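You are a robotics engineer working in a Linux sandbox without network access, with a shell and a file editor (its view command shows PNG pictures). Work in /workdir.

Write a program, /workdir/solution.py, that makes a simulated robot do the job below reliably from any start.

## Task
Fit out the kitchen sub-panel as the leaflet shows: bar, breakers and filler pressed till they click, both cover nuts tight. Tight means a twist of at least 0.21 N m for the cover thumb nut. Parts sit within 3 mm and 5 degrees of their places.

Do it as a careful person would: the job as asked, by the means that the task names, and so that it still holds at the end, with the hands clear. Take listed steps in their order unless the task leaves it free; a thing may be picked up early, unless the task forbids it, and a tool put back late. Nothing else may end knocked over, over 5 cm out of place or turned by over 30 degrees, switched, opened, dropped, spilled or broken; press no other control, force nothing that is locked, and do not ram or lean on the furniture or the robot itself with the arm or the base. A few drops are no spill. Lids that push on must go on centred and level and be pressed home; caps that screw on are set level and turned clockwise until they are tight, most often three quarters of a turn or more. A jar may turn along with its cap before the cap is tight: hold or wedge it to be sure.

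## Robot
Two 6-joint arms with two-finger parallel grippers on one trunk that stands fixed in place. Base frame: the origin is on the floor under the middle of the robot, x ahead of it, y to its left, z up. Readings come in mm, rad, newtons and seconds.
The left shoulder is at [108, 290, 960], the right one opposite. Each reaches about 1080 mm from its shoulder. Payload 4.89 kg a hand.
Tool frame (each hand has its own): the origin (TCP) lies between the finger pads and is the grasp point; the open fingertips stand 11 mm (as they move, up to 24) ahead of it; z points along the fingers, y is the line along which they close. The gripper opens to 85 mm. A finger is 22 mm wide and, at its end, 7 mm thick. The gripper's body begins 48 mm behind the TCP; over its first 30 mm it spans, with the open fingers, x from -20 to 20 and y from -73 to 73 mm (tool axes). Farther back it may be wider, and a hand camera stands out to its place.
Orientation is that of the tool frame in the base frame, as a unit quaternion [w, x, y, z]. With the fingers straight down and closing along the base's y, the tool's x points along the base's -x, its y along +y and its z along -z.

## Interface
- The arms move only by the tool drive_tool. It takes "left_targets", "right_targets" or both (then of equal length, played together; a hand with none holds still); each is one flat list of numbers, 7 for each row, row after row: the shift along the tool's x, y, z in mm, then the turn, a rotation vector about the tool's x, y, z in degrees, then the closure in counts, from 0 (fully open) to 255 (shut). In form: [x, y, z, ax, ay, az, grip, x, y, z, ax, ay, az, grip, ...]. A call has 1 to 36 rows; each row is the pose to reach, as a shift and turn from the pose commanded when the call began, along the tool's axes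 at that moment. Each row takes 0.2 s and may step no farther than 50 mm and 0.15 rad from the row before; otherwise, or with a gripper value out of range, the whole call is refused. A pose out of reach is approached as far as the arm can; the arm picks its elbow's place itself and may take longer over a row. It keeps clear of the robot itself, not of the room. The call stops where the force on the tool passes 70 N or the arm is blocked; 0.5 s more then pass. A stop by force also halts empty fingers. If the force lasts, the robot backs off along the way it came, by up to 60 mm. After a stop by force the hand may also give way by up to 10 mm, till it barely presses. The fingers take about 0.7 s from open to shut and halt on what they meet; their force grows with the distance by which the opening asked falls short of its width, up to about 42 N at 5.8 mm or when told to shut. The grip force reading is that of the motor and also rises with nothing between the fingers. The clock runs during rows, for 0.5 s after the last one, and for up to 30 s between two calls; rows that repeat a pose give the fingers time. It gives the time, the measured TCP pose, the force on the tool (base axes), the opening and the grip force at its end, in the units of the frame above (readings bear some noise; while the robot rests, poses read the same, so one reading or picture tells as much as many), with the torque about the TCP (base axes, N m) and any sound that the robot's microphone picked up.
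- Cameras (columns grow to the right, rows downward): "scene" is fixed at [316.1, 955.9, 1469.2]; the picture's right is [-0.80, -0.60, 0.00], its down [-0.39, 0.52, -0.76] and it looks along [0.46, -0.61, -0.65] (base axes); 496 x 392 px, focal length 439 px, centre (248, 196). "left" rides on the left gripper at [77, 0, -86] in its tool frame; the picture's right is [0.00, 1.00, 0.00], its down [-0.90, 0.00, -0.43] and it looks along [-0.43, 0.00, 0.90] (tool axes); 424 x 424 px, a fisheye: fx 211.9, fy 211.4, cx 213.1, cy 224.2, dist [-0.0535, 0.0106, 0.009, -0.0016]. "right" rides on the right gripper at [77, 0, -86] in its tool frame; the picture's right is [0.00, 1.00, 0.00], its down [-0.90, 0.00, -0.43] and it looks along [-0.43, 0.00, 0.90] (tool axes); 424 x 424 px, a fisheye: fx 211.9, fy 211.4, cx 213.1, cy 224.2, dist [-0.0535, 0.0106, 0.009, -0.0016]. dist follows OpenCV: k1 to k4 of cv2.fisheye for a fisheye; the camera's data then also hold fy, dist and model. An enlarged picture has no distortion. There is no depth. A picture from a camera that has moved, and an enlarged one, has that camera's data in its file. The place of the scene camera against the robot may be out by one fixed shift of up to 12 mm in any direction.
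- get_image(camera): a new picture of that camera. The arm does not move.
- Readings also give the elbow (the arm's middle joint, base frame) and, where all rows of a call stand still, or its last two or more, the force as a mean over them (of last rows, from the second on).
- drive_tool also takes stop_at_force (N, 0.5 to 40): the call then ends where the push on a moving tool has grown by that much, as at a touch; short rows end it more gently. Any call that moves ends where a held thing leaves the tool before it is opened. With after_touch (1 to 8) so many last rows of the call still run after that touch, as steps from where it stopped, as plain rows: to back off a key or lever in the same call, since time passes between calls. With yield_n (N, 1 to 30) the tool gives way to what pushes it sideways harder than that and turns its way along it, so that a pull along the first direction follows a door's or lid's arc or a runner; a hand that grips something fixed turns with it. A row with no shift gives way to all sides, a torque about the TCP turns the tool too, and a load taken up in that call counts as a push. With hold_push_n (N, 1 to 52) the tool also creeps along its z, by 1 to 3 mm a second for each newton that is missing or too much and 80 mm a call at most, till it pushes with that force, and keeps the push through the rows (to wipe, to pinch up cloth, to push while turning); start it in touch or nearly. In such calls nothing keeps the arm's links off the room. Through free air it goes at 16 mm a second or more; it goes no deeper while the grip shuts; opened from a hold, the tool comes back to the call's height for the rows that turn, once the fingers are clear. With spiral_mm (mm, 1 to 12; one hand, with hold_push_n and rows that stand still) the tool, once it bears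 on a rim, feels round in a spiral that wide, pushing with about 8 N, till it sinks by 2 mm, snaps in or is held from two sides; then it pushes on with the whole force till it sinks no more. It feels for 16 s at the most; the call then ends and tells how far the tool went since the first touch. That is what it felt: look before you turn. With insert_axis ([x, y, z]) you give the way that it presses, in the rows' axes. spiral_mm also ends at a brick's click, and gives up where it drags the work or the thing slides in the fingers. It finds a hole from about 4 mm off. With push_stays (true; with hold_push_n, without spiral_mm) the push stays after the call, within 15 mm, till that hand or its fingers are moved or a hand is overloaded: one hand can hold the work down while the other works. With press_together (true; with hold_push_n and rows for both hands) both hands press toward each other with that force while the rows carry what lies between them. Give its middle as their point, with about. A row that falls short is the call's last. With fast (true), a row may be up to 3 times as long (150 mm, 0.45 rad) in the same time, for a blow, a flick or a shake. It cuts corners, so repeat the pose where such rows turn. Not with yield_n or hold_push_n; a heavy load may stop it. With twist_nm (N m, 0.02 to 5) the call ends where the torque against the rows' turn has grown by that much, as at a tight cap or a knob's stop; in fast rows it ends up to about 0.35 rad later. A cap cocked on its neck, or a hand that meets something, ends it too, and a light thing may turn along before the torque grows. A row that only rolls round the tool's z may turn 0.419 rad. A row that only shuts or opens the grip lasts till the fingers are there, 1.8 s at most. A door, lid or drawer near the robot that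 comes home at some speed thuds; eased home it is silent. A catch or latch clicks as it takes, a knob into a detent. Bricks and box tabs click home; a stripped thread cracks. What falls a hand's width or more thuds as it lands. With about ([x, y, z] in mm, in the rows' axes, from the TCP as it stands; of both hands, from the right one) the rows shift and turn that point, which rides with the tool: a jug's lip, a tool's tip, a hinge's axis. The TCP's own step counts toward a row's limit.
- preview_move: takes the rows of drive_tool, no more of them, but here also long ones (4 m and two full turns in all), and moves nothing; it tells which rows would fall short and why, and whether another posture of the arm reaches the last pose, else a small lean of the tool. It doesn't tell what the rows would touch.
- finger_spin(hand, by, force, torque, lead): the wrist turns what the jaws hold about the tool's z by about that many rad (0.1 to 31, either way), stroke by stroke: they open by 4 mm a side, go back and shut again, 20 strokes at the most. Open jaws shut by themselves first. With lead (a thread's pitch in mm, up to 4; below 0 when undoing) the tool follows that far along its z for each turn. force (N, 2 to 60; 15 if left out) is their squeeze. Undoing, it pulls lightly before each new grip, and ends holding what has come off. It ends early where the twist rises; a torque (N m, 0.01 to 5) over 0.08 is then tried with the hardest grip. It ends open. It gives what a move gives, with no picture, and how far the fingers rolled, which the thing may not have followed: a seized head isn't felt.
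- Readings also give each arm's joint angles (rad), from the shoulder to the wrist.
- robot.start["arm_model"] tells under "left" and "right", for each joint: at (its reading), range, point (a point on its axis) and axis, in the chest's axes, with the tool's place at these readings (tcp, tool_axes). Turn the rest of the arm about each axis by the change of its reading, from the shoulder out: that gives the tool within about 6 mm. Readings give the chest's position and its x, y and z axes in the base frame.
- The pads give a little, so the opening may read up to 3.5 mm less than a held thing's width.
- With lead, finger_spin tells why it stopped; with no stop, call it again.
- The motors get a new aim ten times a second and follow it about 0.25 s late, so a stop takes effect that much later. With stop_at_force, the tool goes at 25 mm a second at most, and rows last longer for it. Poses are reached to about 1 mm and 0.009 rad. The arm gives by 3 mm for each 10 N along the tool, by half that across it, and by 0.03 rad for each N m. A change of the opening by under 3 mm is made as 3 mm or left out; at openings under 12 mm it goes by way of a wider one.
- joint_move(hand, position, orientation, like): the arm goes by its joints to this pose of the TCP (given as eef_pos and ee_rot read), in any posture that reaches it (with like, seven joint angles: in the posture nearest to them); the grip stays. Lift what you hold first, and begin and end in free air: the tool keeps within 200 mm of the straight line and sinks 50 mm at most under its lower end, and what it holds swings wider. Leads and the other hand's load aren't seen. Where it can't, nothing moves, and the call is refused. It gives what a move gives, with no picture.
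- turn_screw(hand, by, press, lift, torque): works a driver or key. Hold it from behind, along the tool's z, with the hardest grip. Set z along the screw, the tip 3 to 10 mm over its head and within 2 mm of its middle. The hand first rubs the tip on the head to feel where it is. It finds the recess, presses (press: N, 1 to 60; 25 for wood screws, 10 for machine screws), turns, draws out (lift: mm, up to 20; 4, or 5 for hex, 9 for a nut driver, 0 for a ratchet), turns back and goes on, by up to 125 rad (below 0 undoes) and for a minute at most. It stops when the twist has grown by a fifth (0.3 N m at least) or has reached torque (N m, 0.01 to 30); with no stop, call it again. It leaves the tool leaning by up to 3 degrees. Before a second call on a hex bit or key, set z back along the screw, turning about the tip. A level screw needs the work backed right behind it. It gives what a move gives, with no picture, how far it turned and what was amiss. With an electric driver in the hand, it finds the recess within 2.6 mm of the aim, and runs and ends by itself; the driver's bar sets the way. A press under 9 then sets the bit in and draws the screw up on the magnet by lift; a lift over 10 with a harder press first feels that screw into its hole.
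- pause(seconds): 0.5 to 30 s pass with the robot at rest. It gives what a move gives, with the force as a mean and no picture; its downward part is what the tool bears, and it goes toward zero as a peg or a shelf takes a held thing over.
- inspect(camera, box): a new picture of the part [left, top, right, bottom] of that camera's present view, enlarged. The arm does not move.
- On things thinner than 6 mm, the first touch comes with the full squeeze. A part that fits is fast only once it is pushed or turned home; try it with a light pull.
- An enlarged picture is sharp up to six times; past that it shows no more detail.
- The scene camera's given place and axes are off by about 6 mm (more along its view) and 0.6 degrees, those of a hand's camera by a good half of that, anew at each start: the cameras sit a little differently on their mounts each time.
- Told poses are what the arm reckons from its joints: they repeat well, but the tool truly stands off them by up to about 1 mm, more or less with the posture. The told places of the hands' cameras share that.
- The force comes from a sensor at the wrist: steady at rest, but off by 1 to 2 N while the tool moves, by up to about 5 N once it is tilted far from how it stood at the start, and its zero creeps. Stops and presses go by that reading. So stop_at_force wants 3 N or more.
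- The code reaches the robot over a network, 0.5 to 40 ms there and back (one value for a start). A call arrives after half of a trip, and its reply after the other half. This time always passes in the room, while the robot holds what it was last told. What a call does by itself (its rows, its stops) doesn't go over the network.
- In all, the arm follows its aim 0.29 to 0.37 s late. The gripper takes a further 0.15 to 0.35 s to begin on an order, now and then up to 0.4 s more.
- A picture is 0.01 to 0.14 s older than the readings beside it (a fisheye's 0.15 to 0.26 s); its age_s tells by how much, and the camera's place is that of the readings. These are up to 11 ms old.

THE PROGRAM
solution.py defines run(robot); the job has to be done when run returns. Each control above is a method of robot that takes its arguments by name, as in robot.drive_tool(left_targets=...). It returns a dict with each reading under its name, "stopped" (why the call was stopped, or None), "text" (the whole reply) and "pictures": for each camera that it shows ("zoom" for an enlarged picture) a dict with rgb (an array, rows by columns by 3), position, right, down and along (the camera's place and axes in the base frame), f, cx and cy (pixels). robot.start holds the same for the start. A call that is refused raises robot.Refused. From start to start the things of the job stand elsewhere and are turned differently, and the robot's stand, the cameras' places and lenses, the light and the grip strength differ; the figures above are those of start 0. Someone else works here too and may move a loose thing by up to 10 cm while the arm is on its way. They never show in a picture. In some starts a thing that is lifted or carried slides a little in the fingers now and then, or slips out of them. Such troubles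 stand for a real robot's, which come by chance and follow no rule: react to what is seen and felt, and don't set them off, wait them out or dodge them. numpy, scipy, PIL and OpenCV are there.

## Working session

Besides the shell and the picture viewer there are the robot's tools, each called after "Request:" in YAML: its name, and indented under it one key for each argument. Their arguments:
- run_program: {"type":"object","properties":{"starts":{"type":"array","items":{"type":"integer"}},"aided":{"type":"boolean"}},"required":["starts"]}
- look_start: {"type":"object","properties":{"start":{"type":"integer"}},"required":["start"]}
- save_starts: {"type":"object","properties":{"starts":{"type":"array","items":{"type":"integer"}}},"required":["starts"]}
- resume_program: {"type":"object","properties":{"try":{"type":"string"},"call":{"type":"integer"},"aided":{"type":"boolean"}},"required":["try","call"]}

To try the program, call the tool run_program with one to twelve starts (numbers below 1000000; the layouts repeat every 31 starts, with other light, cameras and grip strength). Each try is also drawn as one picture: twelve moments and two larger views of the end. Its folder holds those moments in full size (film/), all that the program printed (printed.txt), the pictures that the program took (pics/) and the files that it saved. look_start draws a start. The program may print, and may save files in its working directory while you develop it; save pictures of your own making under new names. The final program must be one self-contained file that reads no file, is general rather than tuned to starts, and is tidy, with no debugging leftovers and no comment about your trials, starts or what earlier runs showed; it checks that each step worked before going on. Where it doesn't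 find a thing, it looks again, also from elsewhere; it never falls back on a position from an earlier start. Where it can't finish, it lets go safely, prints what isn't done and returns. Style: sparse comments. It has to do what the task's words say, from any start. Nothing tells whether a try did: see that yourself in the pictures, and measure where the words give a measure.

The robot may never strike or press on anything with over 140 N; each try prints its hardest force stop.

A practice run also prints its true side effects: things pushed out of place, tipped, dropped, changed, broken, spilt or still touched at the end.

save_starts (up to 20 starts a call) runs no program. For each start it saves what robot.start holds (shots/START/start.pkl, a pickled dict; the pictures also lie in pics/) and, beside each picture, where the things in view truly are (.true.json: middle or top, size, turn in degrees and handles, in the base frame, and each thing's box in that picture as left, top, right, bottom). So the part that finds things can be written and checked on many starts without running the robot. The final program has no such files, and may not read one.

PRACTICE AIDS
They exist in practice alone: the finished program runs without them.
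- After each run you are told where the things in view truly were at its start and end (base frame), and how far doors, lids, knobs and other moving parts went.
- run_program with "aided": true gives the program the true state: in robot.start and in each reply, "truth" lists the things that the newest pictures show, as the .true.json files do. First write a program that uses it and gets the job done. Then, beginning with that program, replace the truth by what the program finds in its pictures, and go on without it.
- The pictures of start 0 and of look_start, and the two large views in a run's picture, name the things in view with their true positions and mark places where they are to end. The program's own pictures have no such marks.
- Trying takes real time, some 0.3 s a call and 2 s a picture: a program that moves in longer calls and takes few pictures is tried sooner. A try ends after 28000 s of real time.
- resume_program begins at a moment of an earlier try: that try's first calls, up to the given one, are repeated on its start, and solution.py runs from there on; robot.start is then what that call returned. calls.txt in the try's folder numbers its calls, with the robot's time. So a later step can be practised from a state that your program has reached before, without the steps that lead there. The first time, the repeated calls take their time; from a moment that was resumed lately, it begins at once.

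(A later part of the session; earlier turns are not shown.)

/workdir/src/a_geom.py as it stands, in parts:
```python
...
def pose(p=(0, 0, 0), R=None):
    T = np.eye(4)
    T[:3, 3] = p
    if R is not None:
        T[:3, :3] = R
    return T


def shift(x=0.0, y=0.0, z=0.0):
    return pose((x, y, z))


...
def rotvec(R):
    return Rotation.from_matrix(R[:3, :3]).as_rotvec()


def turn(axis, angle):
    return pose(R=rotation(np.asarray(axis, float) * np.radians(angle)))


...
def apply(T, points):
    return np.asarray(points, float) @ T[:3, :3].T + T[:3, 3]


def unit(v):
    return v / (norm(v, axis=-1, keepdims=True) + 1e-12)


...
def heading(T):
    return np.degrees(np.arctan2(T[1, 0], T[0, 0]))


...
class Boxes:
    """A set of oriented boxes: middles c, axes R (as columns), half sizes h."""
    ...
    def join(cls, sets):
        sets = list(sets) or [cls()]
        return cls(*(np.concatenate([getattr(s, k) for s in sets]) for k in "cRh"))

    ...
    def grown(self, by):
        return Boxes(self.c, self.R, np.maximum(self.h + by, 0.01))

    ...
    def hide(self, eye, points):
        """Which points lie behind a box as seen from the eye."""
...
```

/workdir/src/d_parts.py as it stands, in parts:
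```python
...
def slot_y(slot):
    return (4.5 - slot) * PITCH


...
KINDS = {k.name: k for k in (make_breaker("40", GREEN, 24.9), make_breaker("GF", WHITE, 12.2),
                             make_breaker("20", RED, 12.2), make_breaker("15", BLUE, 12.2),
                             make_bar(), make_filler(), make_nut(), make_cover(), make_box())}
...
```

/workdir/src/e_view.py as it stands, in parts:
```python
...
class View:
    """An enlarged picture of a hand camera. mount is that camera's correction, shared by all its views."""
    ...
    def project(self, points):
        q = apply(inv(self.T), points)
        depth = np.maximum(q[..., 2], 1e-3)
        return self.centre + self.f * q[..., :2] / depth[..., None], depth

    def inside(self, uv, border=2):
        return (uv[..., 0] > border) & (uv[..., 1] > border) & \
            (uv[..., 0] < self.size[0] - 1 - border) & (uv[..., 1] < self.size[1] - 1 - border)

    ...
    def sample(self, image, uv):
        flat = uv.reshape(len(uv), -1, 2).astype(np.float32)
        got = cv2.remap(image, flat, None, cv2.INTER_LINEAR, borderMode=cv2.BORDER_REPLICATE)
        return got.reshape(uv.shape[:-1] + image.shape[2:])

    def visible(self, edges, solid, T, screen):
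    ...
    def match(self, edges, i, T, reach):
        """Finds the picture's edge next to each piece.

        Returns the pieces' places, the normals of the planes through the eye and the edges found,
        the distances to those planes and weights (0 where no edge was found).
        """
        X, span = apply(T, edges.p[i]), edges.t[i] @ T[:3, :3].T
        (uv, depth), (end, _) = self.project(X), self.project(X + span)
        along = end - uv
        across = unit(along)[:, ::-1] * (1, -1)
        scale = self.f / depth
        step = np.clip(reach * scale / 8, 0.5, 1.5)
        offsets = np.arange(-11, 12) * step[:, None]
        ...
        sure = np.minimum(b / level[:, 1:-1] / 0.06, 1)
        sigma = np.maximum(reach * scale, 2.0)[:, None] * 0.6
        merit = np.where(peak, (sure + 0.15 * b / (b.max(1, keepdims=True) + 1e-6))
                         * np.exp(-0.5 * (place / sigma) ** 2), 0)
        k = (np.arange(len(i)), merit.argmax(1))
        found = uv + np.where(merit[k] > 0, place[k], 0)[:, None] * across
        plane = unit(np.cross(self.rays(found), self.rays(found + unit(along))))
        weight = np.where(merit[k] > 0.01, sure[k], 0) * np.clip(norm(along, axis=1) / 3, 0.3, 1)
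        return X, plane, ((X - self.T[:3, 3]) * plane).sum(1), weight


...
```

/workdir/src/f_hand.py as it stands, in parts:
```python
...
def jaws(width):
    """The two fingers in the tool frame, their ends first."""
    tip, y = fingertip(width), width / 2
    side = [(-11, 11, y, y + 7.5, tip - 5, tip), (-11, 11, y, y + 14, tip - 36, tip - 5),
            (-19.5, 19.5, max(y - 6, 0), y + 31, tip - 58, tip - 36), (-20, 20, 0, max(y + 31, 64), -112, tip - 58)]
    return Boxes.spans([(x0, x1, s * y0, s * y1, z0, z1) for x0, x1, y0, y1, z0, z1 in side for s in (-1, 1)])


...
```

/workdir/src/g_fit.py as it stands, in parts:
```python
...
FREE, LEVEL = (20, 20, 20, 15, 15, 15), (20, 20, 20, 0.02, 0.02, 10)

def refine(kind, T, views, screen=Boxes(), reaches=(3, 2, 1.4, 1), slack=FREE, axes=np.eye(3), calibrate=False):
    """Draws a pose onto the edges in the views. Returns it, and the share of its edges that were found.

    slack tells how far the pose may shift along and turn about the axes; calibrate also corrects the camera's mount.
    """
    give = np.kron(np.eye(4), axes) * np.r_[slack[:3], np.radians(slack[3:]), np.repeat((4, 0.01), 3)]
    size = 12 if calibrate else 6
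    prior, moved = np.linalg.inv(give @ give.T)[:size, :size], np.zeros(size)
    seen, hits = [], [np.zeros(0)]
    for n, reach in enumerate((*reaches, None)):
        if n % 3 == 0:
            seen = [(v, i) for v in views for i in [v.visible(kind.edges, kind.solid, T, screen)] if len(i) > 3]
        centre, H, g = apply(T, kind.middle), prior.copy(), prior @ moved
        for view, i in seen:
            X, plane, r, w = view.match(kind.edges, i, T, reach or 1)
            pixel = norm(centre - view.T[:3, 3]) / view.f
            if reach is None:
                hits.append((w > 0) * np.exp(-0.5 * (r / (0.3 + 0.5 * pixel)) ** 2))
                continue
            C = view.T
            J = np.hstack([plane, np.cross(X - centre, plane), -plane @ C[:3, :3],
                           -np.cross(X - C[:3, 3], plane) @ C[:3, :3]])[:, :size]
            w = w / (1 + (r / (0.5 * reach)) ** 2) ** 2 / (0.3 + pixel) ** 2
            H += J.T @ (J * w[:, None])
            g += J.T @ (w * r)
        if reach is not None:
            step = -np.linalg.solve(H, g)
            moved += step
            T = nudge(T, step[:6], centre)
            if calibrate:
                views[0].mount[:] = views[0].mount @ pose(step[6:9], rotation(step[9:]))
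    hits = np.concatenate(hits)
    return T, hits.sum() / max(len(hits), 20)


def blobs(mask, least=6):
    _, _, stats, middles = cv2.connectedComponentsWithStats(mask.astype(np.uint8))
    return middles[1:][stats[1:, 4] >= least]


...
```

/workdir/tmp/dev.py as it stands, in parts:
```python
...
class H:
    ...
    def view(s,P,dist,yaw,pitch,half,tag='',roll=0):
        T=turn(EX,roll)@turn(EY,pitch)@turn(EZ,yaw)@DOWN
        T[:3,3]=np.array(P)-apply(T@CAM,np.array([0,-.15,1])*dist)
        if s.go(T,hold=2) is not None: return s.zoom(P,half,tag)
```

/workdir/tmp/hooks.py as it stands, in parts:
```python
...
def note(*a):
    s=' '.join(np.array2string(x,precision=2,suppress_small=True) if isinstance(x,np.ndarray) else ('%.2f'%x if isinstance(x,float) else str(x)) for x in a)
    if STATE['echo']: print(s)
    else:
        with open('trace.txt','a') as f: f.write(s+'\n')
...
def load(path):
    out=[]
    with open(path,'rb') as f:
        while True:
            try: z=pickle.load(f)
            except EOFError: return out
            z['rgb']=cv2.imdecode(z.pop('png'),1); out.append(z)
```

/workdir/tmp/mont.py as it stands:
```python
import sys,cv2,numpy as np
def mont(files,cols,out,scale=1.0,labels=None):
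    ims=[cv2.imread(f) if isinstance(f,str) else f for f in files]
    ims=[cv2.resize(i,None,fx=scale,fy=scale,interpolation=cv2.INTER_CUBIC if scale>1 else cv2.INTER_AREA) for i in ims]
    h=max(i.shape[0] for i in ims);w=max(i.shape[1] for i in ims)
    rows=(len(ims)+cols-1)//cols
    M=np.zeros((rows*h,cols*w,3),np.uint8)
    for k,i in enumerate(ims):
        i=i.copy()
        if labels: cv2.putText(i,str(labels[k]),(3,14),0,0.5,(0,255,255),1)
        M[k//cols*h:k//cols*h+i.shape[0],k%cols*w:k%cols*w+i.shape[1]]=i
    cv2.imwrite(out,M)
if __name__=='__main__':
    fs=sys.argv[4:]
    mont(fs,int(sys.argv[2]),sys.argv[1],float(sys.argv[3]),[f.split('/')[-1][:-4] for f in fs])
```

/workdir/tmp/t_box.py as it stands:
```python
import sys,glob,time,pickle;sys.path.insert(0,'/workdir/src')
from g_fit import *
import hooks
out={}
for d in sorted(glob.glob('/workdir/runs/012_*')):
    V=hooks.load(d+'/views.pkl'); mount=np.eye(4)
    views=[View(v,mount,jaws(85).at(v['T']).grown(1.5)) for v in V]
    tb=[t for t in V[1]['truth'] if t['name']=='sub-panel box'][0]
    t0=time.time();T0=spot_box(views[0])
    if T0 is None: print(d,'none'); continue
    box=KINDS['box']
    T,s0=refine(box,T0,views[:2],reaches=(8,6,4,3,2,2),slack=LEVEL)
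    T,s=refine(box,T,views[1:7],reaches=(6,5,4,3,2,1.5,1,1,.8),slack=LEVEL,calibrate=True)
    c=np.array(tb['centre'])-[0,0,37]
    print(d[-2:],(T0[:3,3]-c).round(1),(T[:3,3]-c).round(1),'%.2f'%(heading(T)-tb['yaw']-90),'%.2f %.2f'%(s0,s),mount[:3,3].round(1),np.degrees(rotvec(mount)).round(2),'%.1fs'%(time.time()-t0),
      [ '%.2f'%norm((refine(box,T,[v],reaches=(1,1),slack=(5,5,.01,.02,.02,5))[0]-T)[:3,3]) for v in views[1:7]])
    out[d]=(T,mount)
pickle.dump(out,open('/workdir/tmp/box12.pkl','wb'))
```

View /workdir/tmp/m.png

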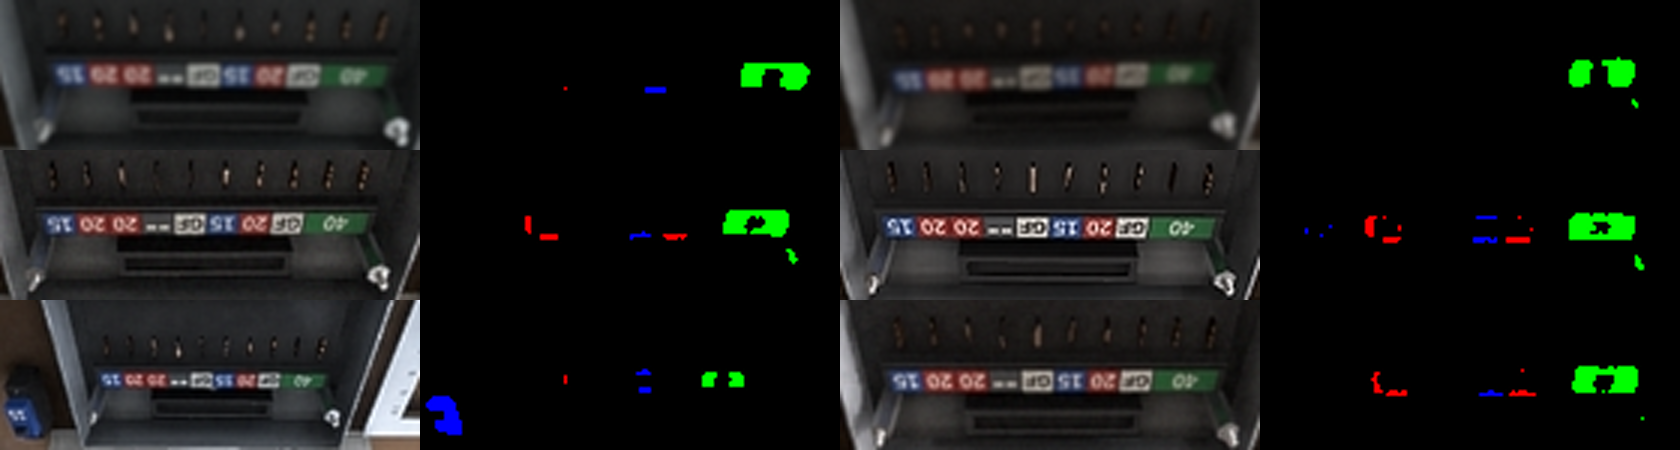

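```bash
cd /workdir; python3 - <<'E'
s=open('src/g_fit.py').read()
s=s[:s.index('def blobs(')]+'''def spot_pattern(view, image, patches, heights, yaws, step=2.5, half=150):
    """Where a flat pattern of patches (x0, x1, y0, y1, value) fits an image of the view best, and how well."""
    x0, x1, y0, y1, _ = patches[0]
    x, y = np.meshgrid(np.arange(x0, x1, step), np.arange(y0, y1, step))
    pattern = np.zeros(x.shape + image.shape[2:], np.float32)
    for a, b, c, d, value in patches:
        pattern[(x >= a) & (x <= b) & (y >= c) & (y <= d)] = value
    lens = np.array([[view.f, 0, view.centre[0]], [0, view.f, view.centre[1]], [0, 0, 1]])
    eye, along = view.T[:3, 3], view.T[:3, 2]
    best = (None, -1.0)
    for z, yaw in itertools.product(heights, yaws):
        plane = pose(eye + along * (z - eye[2]) / along[2]) @ turn(EZ, yaw) @ shift(-half * step, -half * step)
        warp = lens @ (inv(view.T) @ plane)[:3, [0, 1, 3]] * (step, step, 1)
        plan = cv2.warpPerspective(image, warp, (2 * half, 2 * half), flags=cv2.INTER_LINEAR | cv2.WARP_INVERSE_MAP)
        plan += np.random.default_rng(0).normal(0, 0.01, plan.shape).astype(np.float32)
        _, score, _, (i, j) = cv2.minMaxLoc(cv2.matchTemplate(plan, pattern, cv2.TM_CCOEFF_NORMED))
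        if score > best[1]:
            best = plane @ shift(i * step - x0, j * step - y0), score
    return best


def chroma(image):
    """Red against blue, and green against both."""
    r, g, b = np.moveaxis(image / (image.sum(-1, keepdims=True) + 20), -1, 0)
    return np.stack([r - b, 1.5 * g - 0.75 * (r + b)], -1)


def spot_box(view):
    """The box's rough pose from its row of coloured slot labels, or None."""
    hues = {RED: (0.2, -0.14), GREEN: (-0.07, 0.22), BLUE: (-0.18, -0.02), WHITE: (0, 0)}
    patches = [(2, 43, -138, 138, 0)]
    for name, slot in LEAFLET:
        half = PITCH if name == "40" else PITCH / 2
        patches.append((14, 31, slot_y(slot) - half, slot_y(slot) + half, hues[KINDS[name].colour]))
    image = chroma(view.image)
    T, _ = spot_pattern(view, image, patches, range(715, 850, 30), range(-32, 33, 4))
    T, score = spot_pattern(view, image, patches, T[2, 3] + np.arange(-18, 19, 6), heading(T) + np.arange(-3, 4))
    note('box score', score)  #DEV
    return T @ shift(z=-22.7) if score > 0.6 else None


def spot_cover(view, level):
    """The cover's rough pose from its bright plate and dark window, or None."""
    image = np.sqrt(view.image.min(2) / 255)
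    patches = [(-107, 107, -167, 167, 0), (-95, 95, -155, 155, 1), (-55.7, -9.8, -128, 128, 0), (12, 26, -30, 30, 0)]
    T, _ = spot_pattern(view, image, patches, [level], range(0, 360, 6), 5.0, 80)
    T, score = spot_pattern(view, image, patches, [level], heading(T) + np.arange(-4, 5))
    note('cover score', score)  #DEV
    return T @ shift(z=-3) if score > 0.5 else None


'''
open('src/g_fit.py','w').write(s)
s=open('tmp/t_box.py').read()
s=s.replace("out={}","out={};hooks.STATE['echo']=True").replace("    out[d]","""    tc=[t for t in V[-1]['truth'] if t['name']=='sub-panel cover'][0]
    for v in views[-2:]:
        C=spot_cover(v,T[2,3]+15)
        C2,s=refine(KINDS['cover'],C,views[-2:],reaches=(6,5,4,3,2,1.5,1,1))
        print('   cover',(C[:3,3]-tc['centre']).round(1),(C2[:3,3]-tc['centre']).round(1),np.degrees(rotvec(C2)).round(1),round(s,2))
    out[d]""")
open('tmp/t_box.py','w').write(s)
E
python3 tmp/t_box.py | grep -v "^cover score" | tr -s ' ' | paste - - - - | cut -c1-330
```

```text
box score 0.74	31 [-2.5 -1.4 4.3] [ 0.2 0.1 -1.3] -0.49 0.76 0.85 [ 0.7 -0.1 -1.1] [-0.02 -0.06 0.18] 2.2s ['0.12', '0.16', '0.12', '0.03', '0.04', '0.08']	 cover [ 0.5 -0.7 -15.3] [ 0.3 -1.1 -14.5] [ 0.2 -0.2 89.4] 0.79	 cover [ 0.1 -0.4 -15.3] [ 0.3 -1.1 -14.5] [ 0.2 -0.2 89.4] 0.79
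box score 0.73	32 [3.5 0.5 4.3] [ 1. 1. -0.3] -0.45 0.71 0.81 [ 2. -0.5 -0.6] [ 0.03 -0.01 -0.27] 2.0s ['0.20', '0.07', '0.10', '0.04', '0.10', '0.42']	 cover [ 0.1 4.1 -14.3] [ 0.5 1.4 -14.1] [ 0.2 -0.3 89.6] 0.81	 cover [ -1.2 1.8 -14.3] [ 0.3 1.4 -14.1] [ 0.2 -0.4 89.6] 0.81
box score 0.76	35 [-0.6 1.6 4.3] [ 1.1 0.6 -0.2] -0.46 0.80 0.89 [-0.7 -0.4 -0.2] [ 0.12 0.11 -0.05] 2.0s ['0.05', '0.06', '0.02', '0.03', '0.03', '0.03']	 cover [ -0.4 2.9 -14.2] [ 0.2 1.3 -14. ] [ 0.3 -0.3 90.6] 0.83	 cover [ -0.7 2. -14.2] [ 0.2 1.3 -14. ] [ 0.3 -0.3 90.5] 0.83
box score 0.73	40 [-7.4 5.6 4.3] [-4.3 3.4 -1.7] -0.44 0.73 0.61 [-0.8 -2.4 0. ] [-0.15 -0.25 0.28] 1.8s ['0.02', '0.16', '0.19', '0.27', '0.53', '0.79']	 cover [ -4.5 3.5 -15.7] [ -3.9 0.9 -17.5] [ 0.2 -0.4 89.4] 0.7	 cover [ 4.2 0.5 -15.7] [ 4.2 0.9 -17.5] [ 0.3 -0.4 89.4] 0.63
box score 0.70	48 [-1.6 0.1 -1.7] [ 0. -0.6 -1. ] -0.29 0.57 0.72 [-0.8 4.2 -6.7] [0.27 0.08 0.02] 1.9s ['0.08', '0.03', '0.06', '0.03', '0.04', '0.07']	 cover [ 0.8 1.2 -15. ] [ 0.4 -0.3 -14.6] [-0.1 -0.1 91.6] 0.74	 cover [ -0.7 1.9 -15. ] [ 0.4 -0.3 -14.6] [-0.1 -0.1 91.6] 0.74
box score 0.75	49 [-3.3 -4.4 -1.7] [-1.9 -1.3 -2.9] -0.45 0.78 0.84 [ 0.1 -0.7 0.2] [-0.1 0.48 0.08] 1.8s ['0.08', '0.28', '0.23', '0.34', '0.78', '0.26']	 cover [ -1.7 -2.9 -16.9] [ -1.7 -1.6 -14.9] [-0.2 0.3 90.5] 0.77	 cover [ -3. 1.5 -16.9] [ -2.2 -1.6 -14.9] [-0.2 0.2 90.5] 0.79
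box score 0.79	52 [-2.9 -3.7 4.3] [-0.3 -1. -1. ] -0.13 0.79 0.89 [-0.1 -2.7 1.9] [-0.14 0.31 0.38] 1.9s ['0.09', '0.23', '0.26', '0.18', '0.15', '0.10']	 cover [ 1.2 -0.4 -15. ] [ 0.5 -1.4 -14.2] [ 0.1 -0.2 89.8] 0.79	 cover [ -1.7 -1.4 -15. ] [ 0.2 -1.4 -14.2] [ 0.1 -0.2 89.8] 0.8
box score 0.73	53 [ 3.7 -0.6 -1.7] [5.1 0.1 2.2] -0.63 0.72 0.52 [ 0.7 5.6 -7.5] [ 0.2 -0.2 0.55] 1.8s ['0.09', '0.17', '0.21', '0.43', '0.25', '0.06']	 cover [ 4.1 3.3 -11.8] [ 4.4 4.8 -10.5] [ 0.3 0.1 89.1] 0.47	 cover [ -4.3 -7.8 -11.8] [ -4. -8.3 -12.5] [ 0.1 0.9 89.8] 0.5
box score 0.73	54 [ 6.8 0.4 -1.7] [ 4.2 0.1 -0.6] 0.98 0.56 0.41 [-0.6 0.5 -3.9] [-0.27 0.08 -0.02] 1.8s ['0.12', '0.18', '0.14', '0.15', '0.15', '0.20']	 cover [ 4.3 1.3 -14.6] [ 3.8 -1.7 -16.1] [-0.1 -0.2 90. ] 0.66	 cover [ -3.2 -2.4 -14.6] [ -4.2 -1.7 -16.2] [-0.1 -0.2 90.1] 0.71
box score 0.75	56 [6.9 1.6 4.3] [5. 3. 4.5] -0.31 0.67 0.46 [ 1.5 0.9 -2.6] [-0.15 -0.08 -0.02] 1.7s ['0.01', '0.20', '0.25', '0.25', '0.14', '0.03']	 cover [ 2.9 10.9 -9.5] [ 3.9 10. -9.7] [ 0.5 0.1 89.5] 0.43	 cover [-2.1 -9.8 -9.5] [ -1.6 -11.2 -10.6] [-0.4 0.6 89.9] 0.5
box score 0.72	60 [-0.5 4.7 4.3] [2.7 2.2 2.4] -0.41 0.69 0.60 [1.1 2.2 0. ] [ 0.21 -0.47 0.37] 1.8s ['0.03', '0.05', '0.16', '0.37', '0.34', '0.02']	 cover [ 5.2 3.7 -11.6] [ 4.7 2.4 -11.9] [-0.6 0. 88.6] 0.52	 cover [ 1.1 -7.5 -11.6] [ 1. -7.8 -13.6] [-0.5 -0.2 88.3] 0.5
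box score 0.73	61 [4.5 2.6 4.3] [2. 1.5 1.8] -0.03 0.73 0.69 [-1.2 -1.4 -3. ] [-0.07 -0.02 0.09] 1.8s ['0.07', '0.22', '0.36', '0.20', '0.24', '0.64']	 cover [ 1.9 3.3 -12.2] [ 0.7 -0.2 -14.4] [-0.2 -0.2 90.1] 0.7	 cover [ -0.3 -1.4 -12.2] [ 0.2 -0.3 -14.4] [-0.1 -0.2 90.1] 0.7
```

```bash
cd /workdir; python3 - <<'E'
s=open('src/g_fit.py').read()
s=s.replace('''slack=FREE, axes=np.eye(3), calibrate=False):''','''slack=FREE, axes=np.eye(3), apparent=None):''')
s=s.replace('''slack tells how far the pose may shift along and turn about the axes; calibrate also corrects the camera's mount.''',
'''slack tells how far the pose may shift along and turn about the axes.
    Given the pose as it is apparent in each view alone, the camera's mount is corrected as well.''')
s=s.replace("size = 12 if calibrate else 6","size = 12 if apparent else 6")
s=s.replace('''            X, plane, r, w = view.match(kind.edges, i, T, reach or 1)
''','''            first = apparent and n == 0
            plane, w = view.match(kind.edges, i, apparent[view] if first else T, reach or 1)
            X = apply(T, kind.edges.p[i])
            r = ((X - view.T[:3, 3]) * plane).sum(1)
''')
s=s.replace("w = w / (1 + (r / (0.5 * reach)) ** 2) ** 2 / (0.3 + pixel) ** 2","w = w / (1 if first else 1 + (r / (0.5 * reach)) ** 2) ** 2 / (0.3 + pixel) ** 2")
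s=s.replace("            if calibrate:","            if apparent:")
s=s.replace('''def spot_box(view):
    """The box's rough pose from its row of coloured slot labels, or None."""''','''def spot_box(view, near=None):
    """The box's pose in one view, from its row of coloured slot labels, or None."""''')
s=s.replace('''    T, _ = spot_pattern(view, image, patches, range(715, 850, 30), range(-32, 33, 4))
    T, score = spot_pattern(view, image, patches, T[2, 3] + np.arange(-18, 19, 6), heading(T) + np.arange(-3, 4))
    note('box score', score)  #DEV
    return T @ shift(z=-22.7) if score > 0.6 else None
''','''    T = spot_pattern(view, image, patches, range(715, 850, 30), range(-32, 33, 4))[0] if near is None else near @ shift(z=22.7)
    T, score = spot_pattern(view, image, patches, T[2, 3] + np.arange(-18, 19, 4.5), heading(T) + np.arange(-2, 3), 2.0, 170)
    note('box score', score)  #DEV
    return refine(KINDS["box"], T @ shift(z=-22.7), [view], slack=LEVEL)[0] if score > 0.5 else None
''')
open('src/g_fit.py','w').write(s)
s=open('src/e_view.py').read()
s=s.replace('''        Returns the pieces' places, the normals of the planes through the eye and the edges found,
        the distances to those planes and weights (0 where no edge was found).''','''        Returns the normals of the planes through the eye and the edges found, and weights (0 where there is none).''')
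s=s.replace("return X, plane, ((X - self.T[:3, 3]) * plane).sum(1), weight","return plane, weight")
open('src/e_view.py','w').write(s)
s=open('tmp/t_box.py').read()
s=s.replace("T,s0=refine(box,T0,views[:2],reaches=(8,6,4,3,2,2),slack=LEVEL)","ap={v:spot_box(v,T0) for v in views[1:7]};s0=sum(a is not None for a in ap.values())")
s=s.replace("T,s=refine(box,T,views[1:7],reaches=(6,5,4,3,2,1.5,1,1,.8),slack=LEVEL,calibrate=True)","T,s=refine(box,T0,[v for v in ap if ap[v] is not None],reaches=(1.5,2,2,1.5,1,1,.8),slack=LEVEL,apparent=ap)")
s=s.replace("for v in views[-2:]:","for v in views[-1:]:")
open('tmp/t_box.py','w').write(s)
E
python3 tmp/t_box.py | grep -v "^cover score" | sed 's/box score//' | tr -s ' ' | paste -d' ' - - - - - - - - - | cut -c1-330
```

```text
 0.75  0.85  0.86  0.73  0.79  0.67  0.86 31 [-0.5 -0.8 -0.2] [ 0.2 0.1 -1.3] -0.49 6.00 0.85 [ 0.7 -0.1 -1.1] [-0.02 -0.06 0.18] 8.3s ['0.12', '0.16', '0.12', '0.04', '0.05', '0.08']  cover [ 0.1 -0.4 -15.3] [ 0.3 -1.1 -14.5] [ 0.2 -0.2 89.4] 0.79
 0.74  0.83  0.85  0.73  0.79  0.64  0.85 32 [ 6.3 -0.5 2. ] [ 1. 1. -0.3] -0.46 6.00 0.81 [ 2. -0.5 -0.6] [ 0.03 -0.02 -0.27] 8.1s ['0.19', '0.07', '0.10', '0.04', '0.09', '0.42']  cover [ -1.2 1.8 -14.3] [ 0.3 1.4 -14.1] [ 0.2 -0.4 89.6] 0.81
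 0.78  0.87  0.88  0.74  0.79  0.66  0.87 35 [-0.3 -0.6 4.9] [ 1.1 0.6 -0.2] -0.46 6.00 0.90 [-0.7 -0.4 -0.2] [ 0.12 0.11 -0.05] 7.1s ['0.05', '0.06', '0.02', '0.03', '0.03', '0.02']  cover [ -0.7 2. -14.2] [ 0.2 1.3 -14. ] [ 0.3 -0.3 90.6] 0.83
 0.74  0.82  0.84  0.72  0.79  0.65  0.86 40 [-5.1 5.3 2. ] [-0.9 -0.5 -0.9] -0.05 6.00 0.80 [-2.9 1.1 1.3] [-0.12 -0.3 -0.2 ] 6.1s ['0.13', '0.06', '0.12', '0.07', '0.05', '0.17']  cover [ -1.3 -1.6 -14.9] [ -0.5 -0.8 -14.7] [ 0.2 -0.4 89.9] 0.77
 0.72  0.80  0.83  0.71  0.78  0.62  0.85 48 [-1. -1.3 -0.7] [ 0. -0.6 -0.9] -0.31 6.00 0.72 [-0.8 4.2 -6.8] [0.28 0.08 0.02] 6.1s ['0.08', '0.04', '0.06', '0.03', '0.05', '0.07']  cover [ -0.7 1.9 -14.9] [ 0.4 -0.4 -14.6] [-0.1 -0.1 91.6] 0.74
 0.76  0.86  0.88  0.72  0.81  0.65  0.88 49 [-4.2 -6.3 0.6] [-2.1 -0.8 -2.1] -0.53 6.00 0.88 [-0.4 -0.7 -1.3] [-0.17 0.55 0.22] 6.1s ['0.10', '0.23', '0.24', '0.05', '0.08', '0.04']  cover [ -1.2 -0.4 -16.1] [ -1.4 -2. -14.8] [-0.1 0.1 90.4] 0.84
 0.80  0.89  0.89  0.74  0.81  0.65  0.89 52 [-1.5 -4.4 3.4] [-0.3 -1. -1. ] -0.13 6.00 0.89 [-0.1 -2.7 1.9] [-0.14 0.32 0.38] 6.1s ['0.09', '0.23', '0.26', '0.18', '0.16', '0.10']  cover [ -1.7 -1.4 -15. ] [ 0.3 -1.4 -14.2] [ 0.1 -0.2 89.8] 0.8
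 0.74  0.86  0.88  0.73  0.80  0.69  0.86 53 [ 4.1 -0.3 0.3] [-0.4 -0.9 -1.4] 0.08 6.00 0.88 [-0.7 0. -7.7] [ 0.34 0.12 -0.06] 7.1s ['0.10', '0.08', '0.04', '0.04', '0.04', '0.07']  cover [ -1.3 0.2 -15.4] [ -0.2 -0.5 -15. ] [ 0.2 -0.2 90.2] 0.8
 0.74  0.83  0.86  0.74  0.80  0.66  0.86 54 [ 6.2 -0.2 0.7] [-0.8 0.4 -1.1] 0.04 6.00 0.84 [-0.5 -1.9 -4.4] [-0.05 0.07 -0. ] 5.7s ['0.05', '0.34', '0.08', '0.02', '0.08', '0.21']  cover [ -1.1 0.9 -15.1] [ -0.2 -0.1 -14.7] [-0.1 -0.2 90. ] 0.8
 0.77  0.83  0.85  0.72  0.77  0.67  0.87 56 [3.8 2. 4.3] [-0.2 0.2 0.3] -0.09 6.00 0.82 [-1.3 -4.6 -0.7] [ 0.06 0. -0.18] 6.3s ['0.10', '0.09', '0.04', '0.21', '0.10', '0.06']  cover [ 1. 0.7 -13.7] [ -0. -0. -14.8] [ 0. -0.1 89.9] 0.73
 0.74  0.81  0.84  0.71  0.78  0.66  0.86 60 [-0.8 3.1 6.8] [-0.3 -0.8 0.1] -0.05 6.00 0.80 [-2.2 -1. 0.2] [ 0.26 -0.31 0.07] 6.2s ['0.06', '0.05', '0.05', '0.14', '0.07', '0.07']  cover [ 1.3 -1. -13.9] [ 1.2 -1.9 -13.7] [ 0. -0.4 88.9] 0.75
 0.75  0.84  0.87  0.73  0.78  0.65  0.87 61 [2.9 2.1 4.8] [ 1.4 1.2 -1. ] 0.25 6.00 0.85 [ 1.9 -1.8 -1.4] [ 0.16 -0.31 -0.32] 7.7s ['0.14', '0.08', '0.06', '0.07', '0.05', '0.08']  cover [ -0.1 0.9 -15. ] [ 0.5 0.9 -15. ] [ 0.2 -0.3 90.3] 0.82
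```

```bash
cd /workdir; cat > tmp/data.py <<'E'
import sys,glob,time,pickle;sys.path.insert(0,'/workdir/src');sys.path.insert(0,'/workdir/tmp')
import hooks
from mont import mont
import numpy as np
NAMES={'forty':'40','groun':'GF','twent':'20','fifte':'15','neutr':'bar','cover':'nut','fille':'filler'}
CAL=pickle.load(open('/workdir/tmp/box12.pkl','rb'))
def dataset(d,M):
    V=hooks.load(d+'/views.pkl'); B,mount=CAL[d]
    views=[M.View(v,mount,M.jaws(85).at(v['T']).grown(1.5)) for v in V]
    truth={}
    for v in V:
        for t in v['truth']:
            if t['name'][:5] in NAMES: truth[tuple(t['centre'])]=(NAMES[t['name'][:5]],np.array(t['centre']),t['yaw'],t['tilt'])
    return B,views,list(truth.values())
def draw(v,things,scale=1.5,gamma=.6):
    import cv2
    from a_geom import apply,Boxes
    im=cv2.resize((255*(np.clip(v.image,0,255)/255)**gamma).astype(np.uint8)[:,:,::-1],None,fx=scale,fy=scale,interpolation=cv2.INTER_CUBIC)
    for kind,T in things:
        E=kind.edges;i=v.visible(E,kind.solid,T,Boxes())
        if not len(i): continue
        for s in (-.5,.5):
          for u in v.project(apply(T,E.p[i]+s*E.t[i]))[0]:
            cv2.circle(im,tuple(((u+.5)*scale*16-8).astype(int)),11,(0,255,255),-1,cv2.LINE_AA,4)
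    return im
E
cat > tmp/t2.py <<'E'
from data import *
import g_fit as M
from g_fit import *
import collections
def samp(views,P):
    out=[]
    for v in views:
        uv=v.project(P)[0];ok=v.inside(uv)
        if ok.any(): out.append(v.sample(v.image,uv[None])[0][ok])
    return np.concatenate(out)
def st(c,w): 
    c=c/w; h=chroma(c); return '%3.0f(%3.0f-%3.0f) %5.2f(%5.2f %5.2f) %5.2f(%5.2f %5.2f)'%(*np.percentile(c.mean(1),[50,5,95]),*np.percentile(h[:,0],[50,5,95]),*np.percentile(h[:,1],[50,5,95]))
rows=collections.defaultdict(list)
for d in sorted(CAL):
    B,views,truth=dataset(d,M)
    g=lambda x0,x1,y0,y1,z: apply(B,np.array([(x,y,z) for x in np.linspace(x0,x1,8) for y in np.linspace(y0,y1,20)]))
    fl=samp(views[1:2]+views[6:7],g(-55,-35,-110,110,10)); w=np.median(fl,0); w/=w.mean()
    rows['wb'].append(str(w.round(2)))
    rows['floor'].append(st(fl,w)); rows['cover'].append(st(samp(views[-2:],g(-130,30,208,228,15)),w))
    rows['board'].append(st(samp(views[7:13],g(-120,-112,-100,100,0)),w))
    rows['table'].append(st(samp(views[7:13],g(-245,-235,0,150,-9)),w))
    acc=collections.defaultdict(list)
    for name,c,yaw,tilt in truth:
        k=KINDS[name]
        if tilt==0 and name!='nut':
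            T=pose(c)@turn(EZ,yaw+90)@pose(-k.middle);T,s=refine(k,T,views[7:25])
            for v in views[7:25]:
                P=apply(T,k.spots);eye=v.T[:3,3]
                ok=(unit(eye-P)*(k.normals@T[:3,:3].T)).sum(1)>.3
                ok&=v.inside(v.project(P)[0]); ok&=~k.solid.at(T).grown(-.5).hide(eye,P)
                if ok.sum()<3: continue
                col=v.sample(v.image,v.project(P[ok])[0][None])[0]
                for t,cc in zip(k.tones[ok],col): acc[name if t==GREY else t].append(cc)
    for t,cc in acc.items(): rows[t].append(st(np.array(cc),w))
for k,r in rows.items():
    print('==',k); print('\n'.join(' | '.join(r[i:i+3]) for i in range(0,len(r),3)))
E
cd tmp; python3 t2.py
```

```text
== wb
[0.99 1.   1.01] | [1.05 1.   0.95] | [1.01 1.01 0.98]
[0.98 1.01 1.01] | [1.06 1.   0.94] | [1.02 1.   0.98]
[1.03 0.99 0.98] | [0.96 0.99 1.05] | [1.06 0.99 0.95]
[1.02 0.99 0.99] | [1.03 1.02 0.96] | [1.03 1.01 0.96]
== floor
 53( 42- 62) -0.00(-0.01  0.01)  0.00(-0.01  0.01) |  43( 39- 49) -0.00(-0.01  0.00)  0.00(-0.00  0.01) |  41( 30- 53) -0.00(-0.02  0.01) -0.00(-0.02  0.01)
 50( 41- 58)  0.00(-0.01  0.01)  0.00(-0.00  0.00) |  40( 28- 52) -0.00(-0.02  0.01)  0.00(-0.00  0.01) |  50( 43- 59)  0.00(-0.01  0.01) -0.00(-0.01  0.01)
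 43( 36- 53) -0.00(-0.01  0.01) -0.00(-0.01  0.00) |  58( 46- 70) -0.00(-0.01  0.01) -0.00(-0.01  0.00) |  35( 26- 45)  0.00(-0.01  0.02) -0.00(-0.01  0.01)
 46( 28- 67) -0.00(-0.02  0.01) -0.00(-0.01  0.01) |  45( 37- 54) -0.00(-0.01  0.01) -0.00(-0.01  0.00) |  41( 30- 54) -0.00(-0.02  0.02)  0.00(-0.01  0.01)
== cover
171(139-197) -0.01(-0.02 -0.01)  0.00(-0.00  0.00) | 141(114-150) -0.02(-0.02 -0.02)  0.00(-0.00  0.00) | 159(112-181) -0.02(-0.02 -0.02) -0.00(-0.01  0.00)
166(135-188) -0.01(-0.02 -0.01)  0.00(-0.00  0.00) | 188(161-208) -0.03(-0.03 -0.03)  0.00(-0.00  0.00) | 157(127-194) -0.02(-0.02 -0.01)  0.00(-0.00  0.00)
170(124-176) -0.02(-0.02 -0.01)  0.00( 0.00  0.00) | 197(161-218) -0.01(-0.02 -0.01)  0.00(-0.00  0.00) | 169(134-179) -0.03(-0.04 -0.03) -0.00(-0.00  0.00)
195(157-213) -0.03(-0.04 -0.03)  0.00(-0.00  0.00) | 176(146-186) -0.02(-0.02 -0.01) -0.00(-0.01 -0.00) | 196(157-216) -0.03(-0.03 -0.02) -0.00(-0.01  0.00)
== board
 42( 25-162)  0.16(-0.00  0.17) -0.01(-0.02  0.00) |  49( 42- 58)  0.15( 0.10  0.17) -0.01(-0.02 -0.00) |  35( 21- 88)  0.16( 0.00  0.19) -0.01(-0.03  0.00)
 37( 19- 68)  0.16( 0.01  0.17) -0.01(-0.02 -0.00) |  33( 28- 40)  0.16( 0.08  0.18) -0.01(-0.02 -0.00) |  34( 16-102)  0.16(-0.00  0.19) -0.01(-0.03  0.00)
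 41( 37- 47)  0.16( 0.14  0.18) -0.01(-0.02 -0.01) |  52( 46- 59)  0.15( 0.11  0.17) -0.01(-0.02 -0.01) |  35( 24- 58)  0.15( 0.04  0.17) -0.01(-0.03 -0.00)
 33( 10-110)  0.03(-0.03  0.17) -0.01(-0.02  0.00) |  40( 34- 45)  0.16( 0.10  0.18) -0.01(-0.02 -0.00) |  38( 30- 44)  0.15( 0.13  0.18) -0.01(-0.03  0.00)
== table
143( 96-172)  0.01( 0.00  0.02)  0.01( 0.00  0.01) | 133( 88-161)  0.01( 0.00  0.05)  0.01( 0.01  0.01) | 132( 97-154)  0.01( 0.00  0.02)  0.01( 0.00  0.01)
138(106-164)  0.02( 0.01  0.04)  0.01( 0.01  0.01) | 137( 98-164) -0.00(-0.01  0.01)  0.01( 0.00  0.01) | 140(105-166)  0.01( 0.01  0.02)  0.01( 0.00  0.01)
134(109-155)  0.01( 0.01  0.03)  0.01( 0.01  0.01) | 154(127-189)  0.02( 0.01  0.04)  0.01( 0.00  0.01) | 145(119-168)  0.00(-0.01  0.01)  0.01( 0.00  0.01)
145(111-179)  0.00(-0.01  0.04)  0.01( 0.01  0.01) | 136(108-160)  0.01( 0.01  0.02)  0.00( 0.00  0.01) | 132(111-164)  0.01(-0.00  0.02)  0.01( 0.00  0.01)
== 6
 35( 14- 61)  0.00(-0.02  0.04) -0.00(-0.02  0.02) |  32( 14- 62)  0.01(-0.02  0.06) -0.00(-0.03  0.01) |  27( 11- 56)  0.00(-0.02  0.07) -0.01(-0.04  0.03)
 32( 13- 59)  0.01(-0.02  0.07) -0.00(-0.03  0.01) |  27( 11- 65)  0.01(-0.03  0.08) -0.01(-0.04  0.02) |  27( 10- 64)  0.01(-0.02  0.08) -0.01(-0.04  0.02)
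 27( 14- 56)  0.01(-0.02  0.05) -0.01(-0.02  0.00) |  40( 17- 70)  0.00(-0.02  0.07) -0.01(-0.04  0.01) |  31( 15- 69)  0.00(-0.03  0.04) -0.01(-0.03  0.01)
 35( 15- 69) -0.01(-0.03  0.05) -0.01(-0.03  0.02) |  28( 10- 58)  0.01(-0.01  0.08) -0.01(-0.04  0.01) |  31( 12- 60)  0.01(-0.02  0.10) -0.01(-0.07  0.02)
== 3
 72( 39-178) -0.05(-0.08  0.01)  0.29( 0.04  0.35) |  65( 41-151) -0.05(-0.08 -0.01)  0.29( 0.07  0.33) |  68( 34-167) -0.05(-0.09 -0.00)  0.30( 0.06  0.37)
 70( 35-187) -0.05(-0.08  0.01)  0.30( 0.03  0.35) |  74( 40-168) -0.06(-0.09 -0.01)  0.30( 0.04  0.37) |  66( 33-176) -0.05(-0.08  0.00)  0.30( 0.04  0.35)
 83( 45-211) -0.05(-0.08  0.01)  0.30( 0.04  0.35) |  63( 44-176) -0.05(-0.09 -0.01)  0.29( 0.05  0.34) |  78( 44-175) -0.06(-0.10 -0.01)  0.30( 0.05  0.35)
 65( 35-170) -0.05(-0.08 -0.00)  0.29( 0.04  0.35) |  68( 39-109) -0.06(-0.09 -0.02)  0.30( 0.16  0.36)
== 2
 95( 75-239)  0.43( 0.02  0.49) -0.30(-0.34 -0.01) |  76( 42-225)  0.42( 0.02  0.47) -0.29(-0.32 -0.01) |  83( 46-224)  0.44( 0.02  0.51) -0.30(-0.35 -0.01)
 81( 45-232)  0.45( 0.03  0.49) -0.31(-0.34 -0.01) |  78( 44-221)  0.43( 0.01  0.51) -0.29(-0.35 -0.01) |  72( 40-217)  0.42( 0.02  0.50) -0.29(-0.34 -0.01)
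 84( 65-218)  0.45( 0.03  0.49) -0.31(-0.34 -0.01) |  95( 41-244)  0.43( 0.04  0.49) -0.30(-0.34 -0.01) |  81( 50-228)  0.41( 0.00  0.49) -0.29(-0.33 -0.01)
 92( 57-245)  0.43(-0.00  0.50) -0.30(-0.34 -0.00) |  72( 37-219)  0.43( 0.02  0.51) -0.30(-0.35 -0.02) |  78( 40-228)  0.43( 0.02  0.51) -0.30(-0.35 -0.01)
== 4
 81( 38-207) -0.31(-0.37 -0.02) -0.09(-0.10 -0.01) |  85( 45-227) -0.30(-0.36 -0.03) -0.09(-0.10 -0.00) |  71( 36-195) -0.30(-0.38 -0.02) -0.09(-0.10 -0.01)
 77( 38-203) -0.29(-0.36 -0.01) -0.09(-0.10 -0.01) |  75( 40-178) -0.31(-0.39 -0.03) -0.09(-0.10 -0.01) |  71( 36-200) -0.29(-0.36 -0.03) -0.09(-0.10 -0.01)
 78( 46-196) -0.29(-0.36 -0.03) -0.09(-0.10 -0.01) |  94( 46-229) -0.30(-0.36 -0.00) -0.09(-0.09 -0.00) |  86( 52-223) -0.32(-0.38 -0.04) -0.09(-0.11 -0.00)
 87( 53-219) -0.32(-0.40 -0.03) -0.09(-0.10 -0.00) |  71( 37-189) -0.29(-0.37 -0.02) -0.09(-0.10 -0.01) |  63( 46-170) -0.29(-0.35 -0.03) -0.08(-0.10 -0.00)
== 5
150( 93-197)  0.01( 0.01  0.03)  0.01( 0.00  0.01) | 150( 88-214)  0.01(-0.01  0.03)  0.01( 0.00  0.01) | 128( 82-182)  0.01( 0.00  0.03)  0.00(-0.01  0.01)
152( 90-199)  0.02( 0.01  0.04)  0.01(-0.00  0.01) | 132( 83-179)  0.00(-0.01  0.02)  0.01(-0.01  0.01) | 129( 76-175)  0.01( 0.01  0.03)  0.01(-0.00  0.01)
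137( 88-195)  0.01( 0.01  0.02)  0.01( 0.00  0.01) | 162( 98-218) -0.00(-0.02  0.01)  0.01(-0.00  0.01) | 150( 67-213)  0.01(-0.00  0.03)  0.00(-0.01  0.01)
144( 97-194)  0.01(-0.00  0.04)  0.00(-0.00  0.01)
== filler
 96( 21-131) -0.02(-0.03  0.04) -0.00(-0.01  0.00) |  87( 17-133) -0.01(-0.03  0.04) -0.00(-0.01  0.00) |  89( 19-140) -0.03(-0.04  0.03) -0.00(-0.01 -0.00)
== bar
 79( 44-163) -0.00(-0.01  0.13) -0.00(-0.01  0.00)
```

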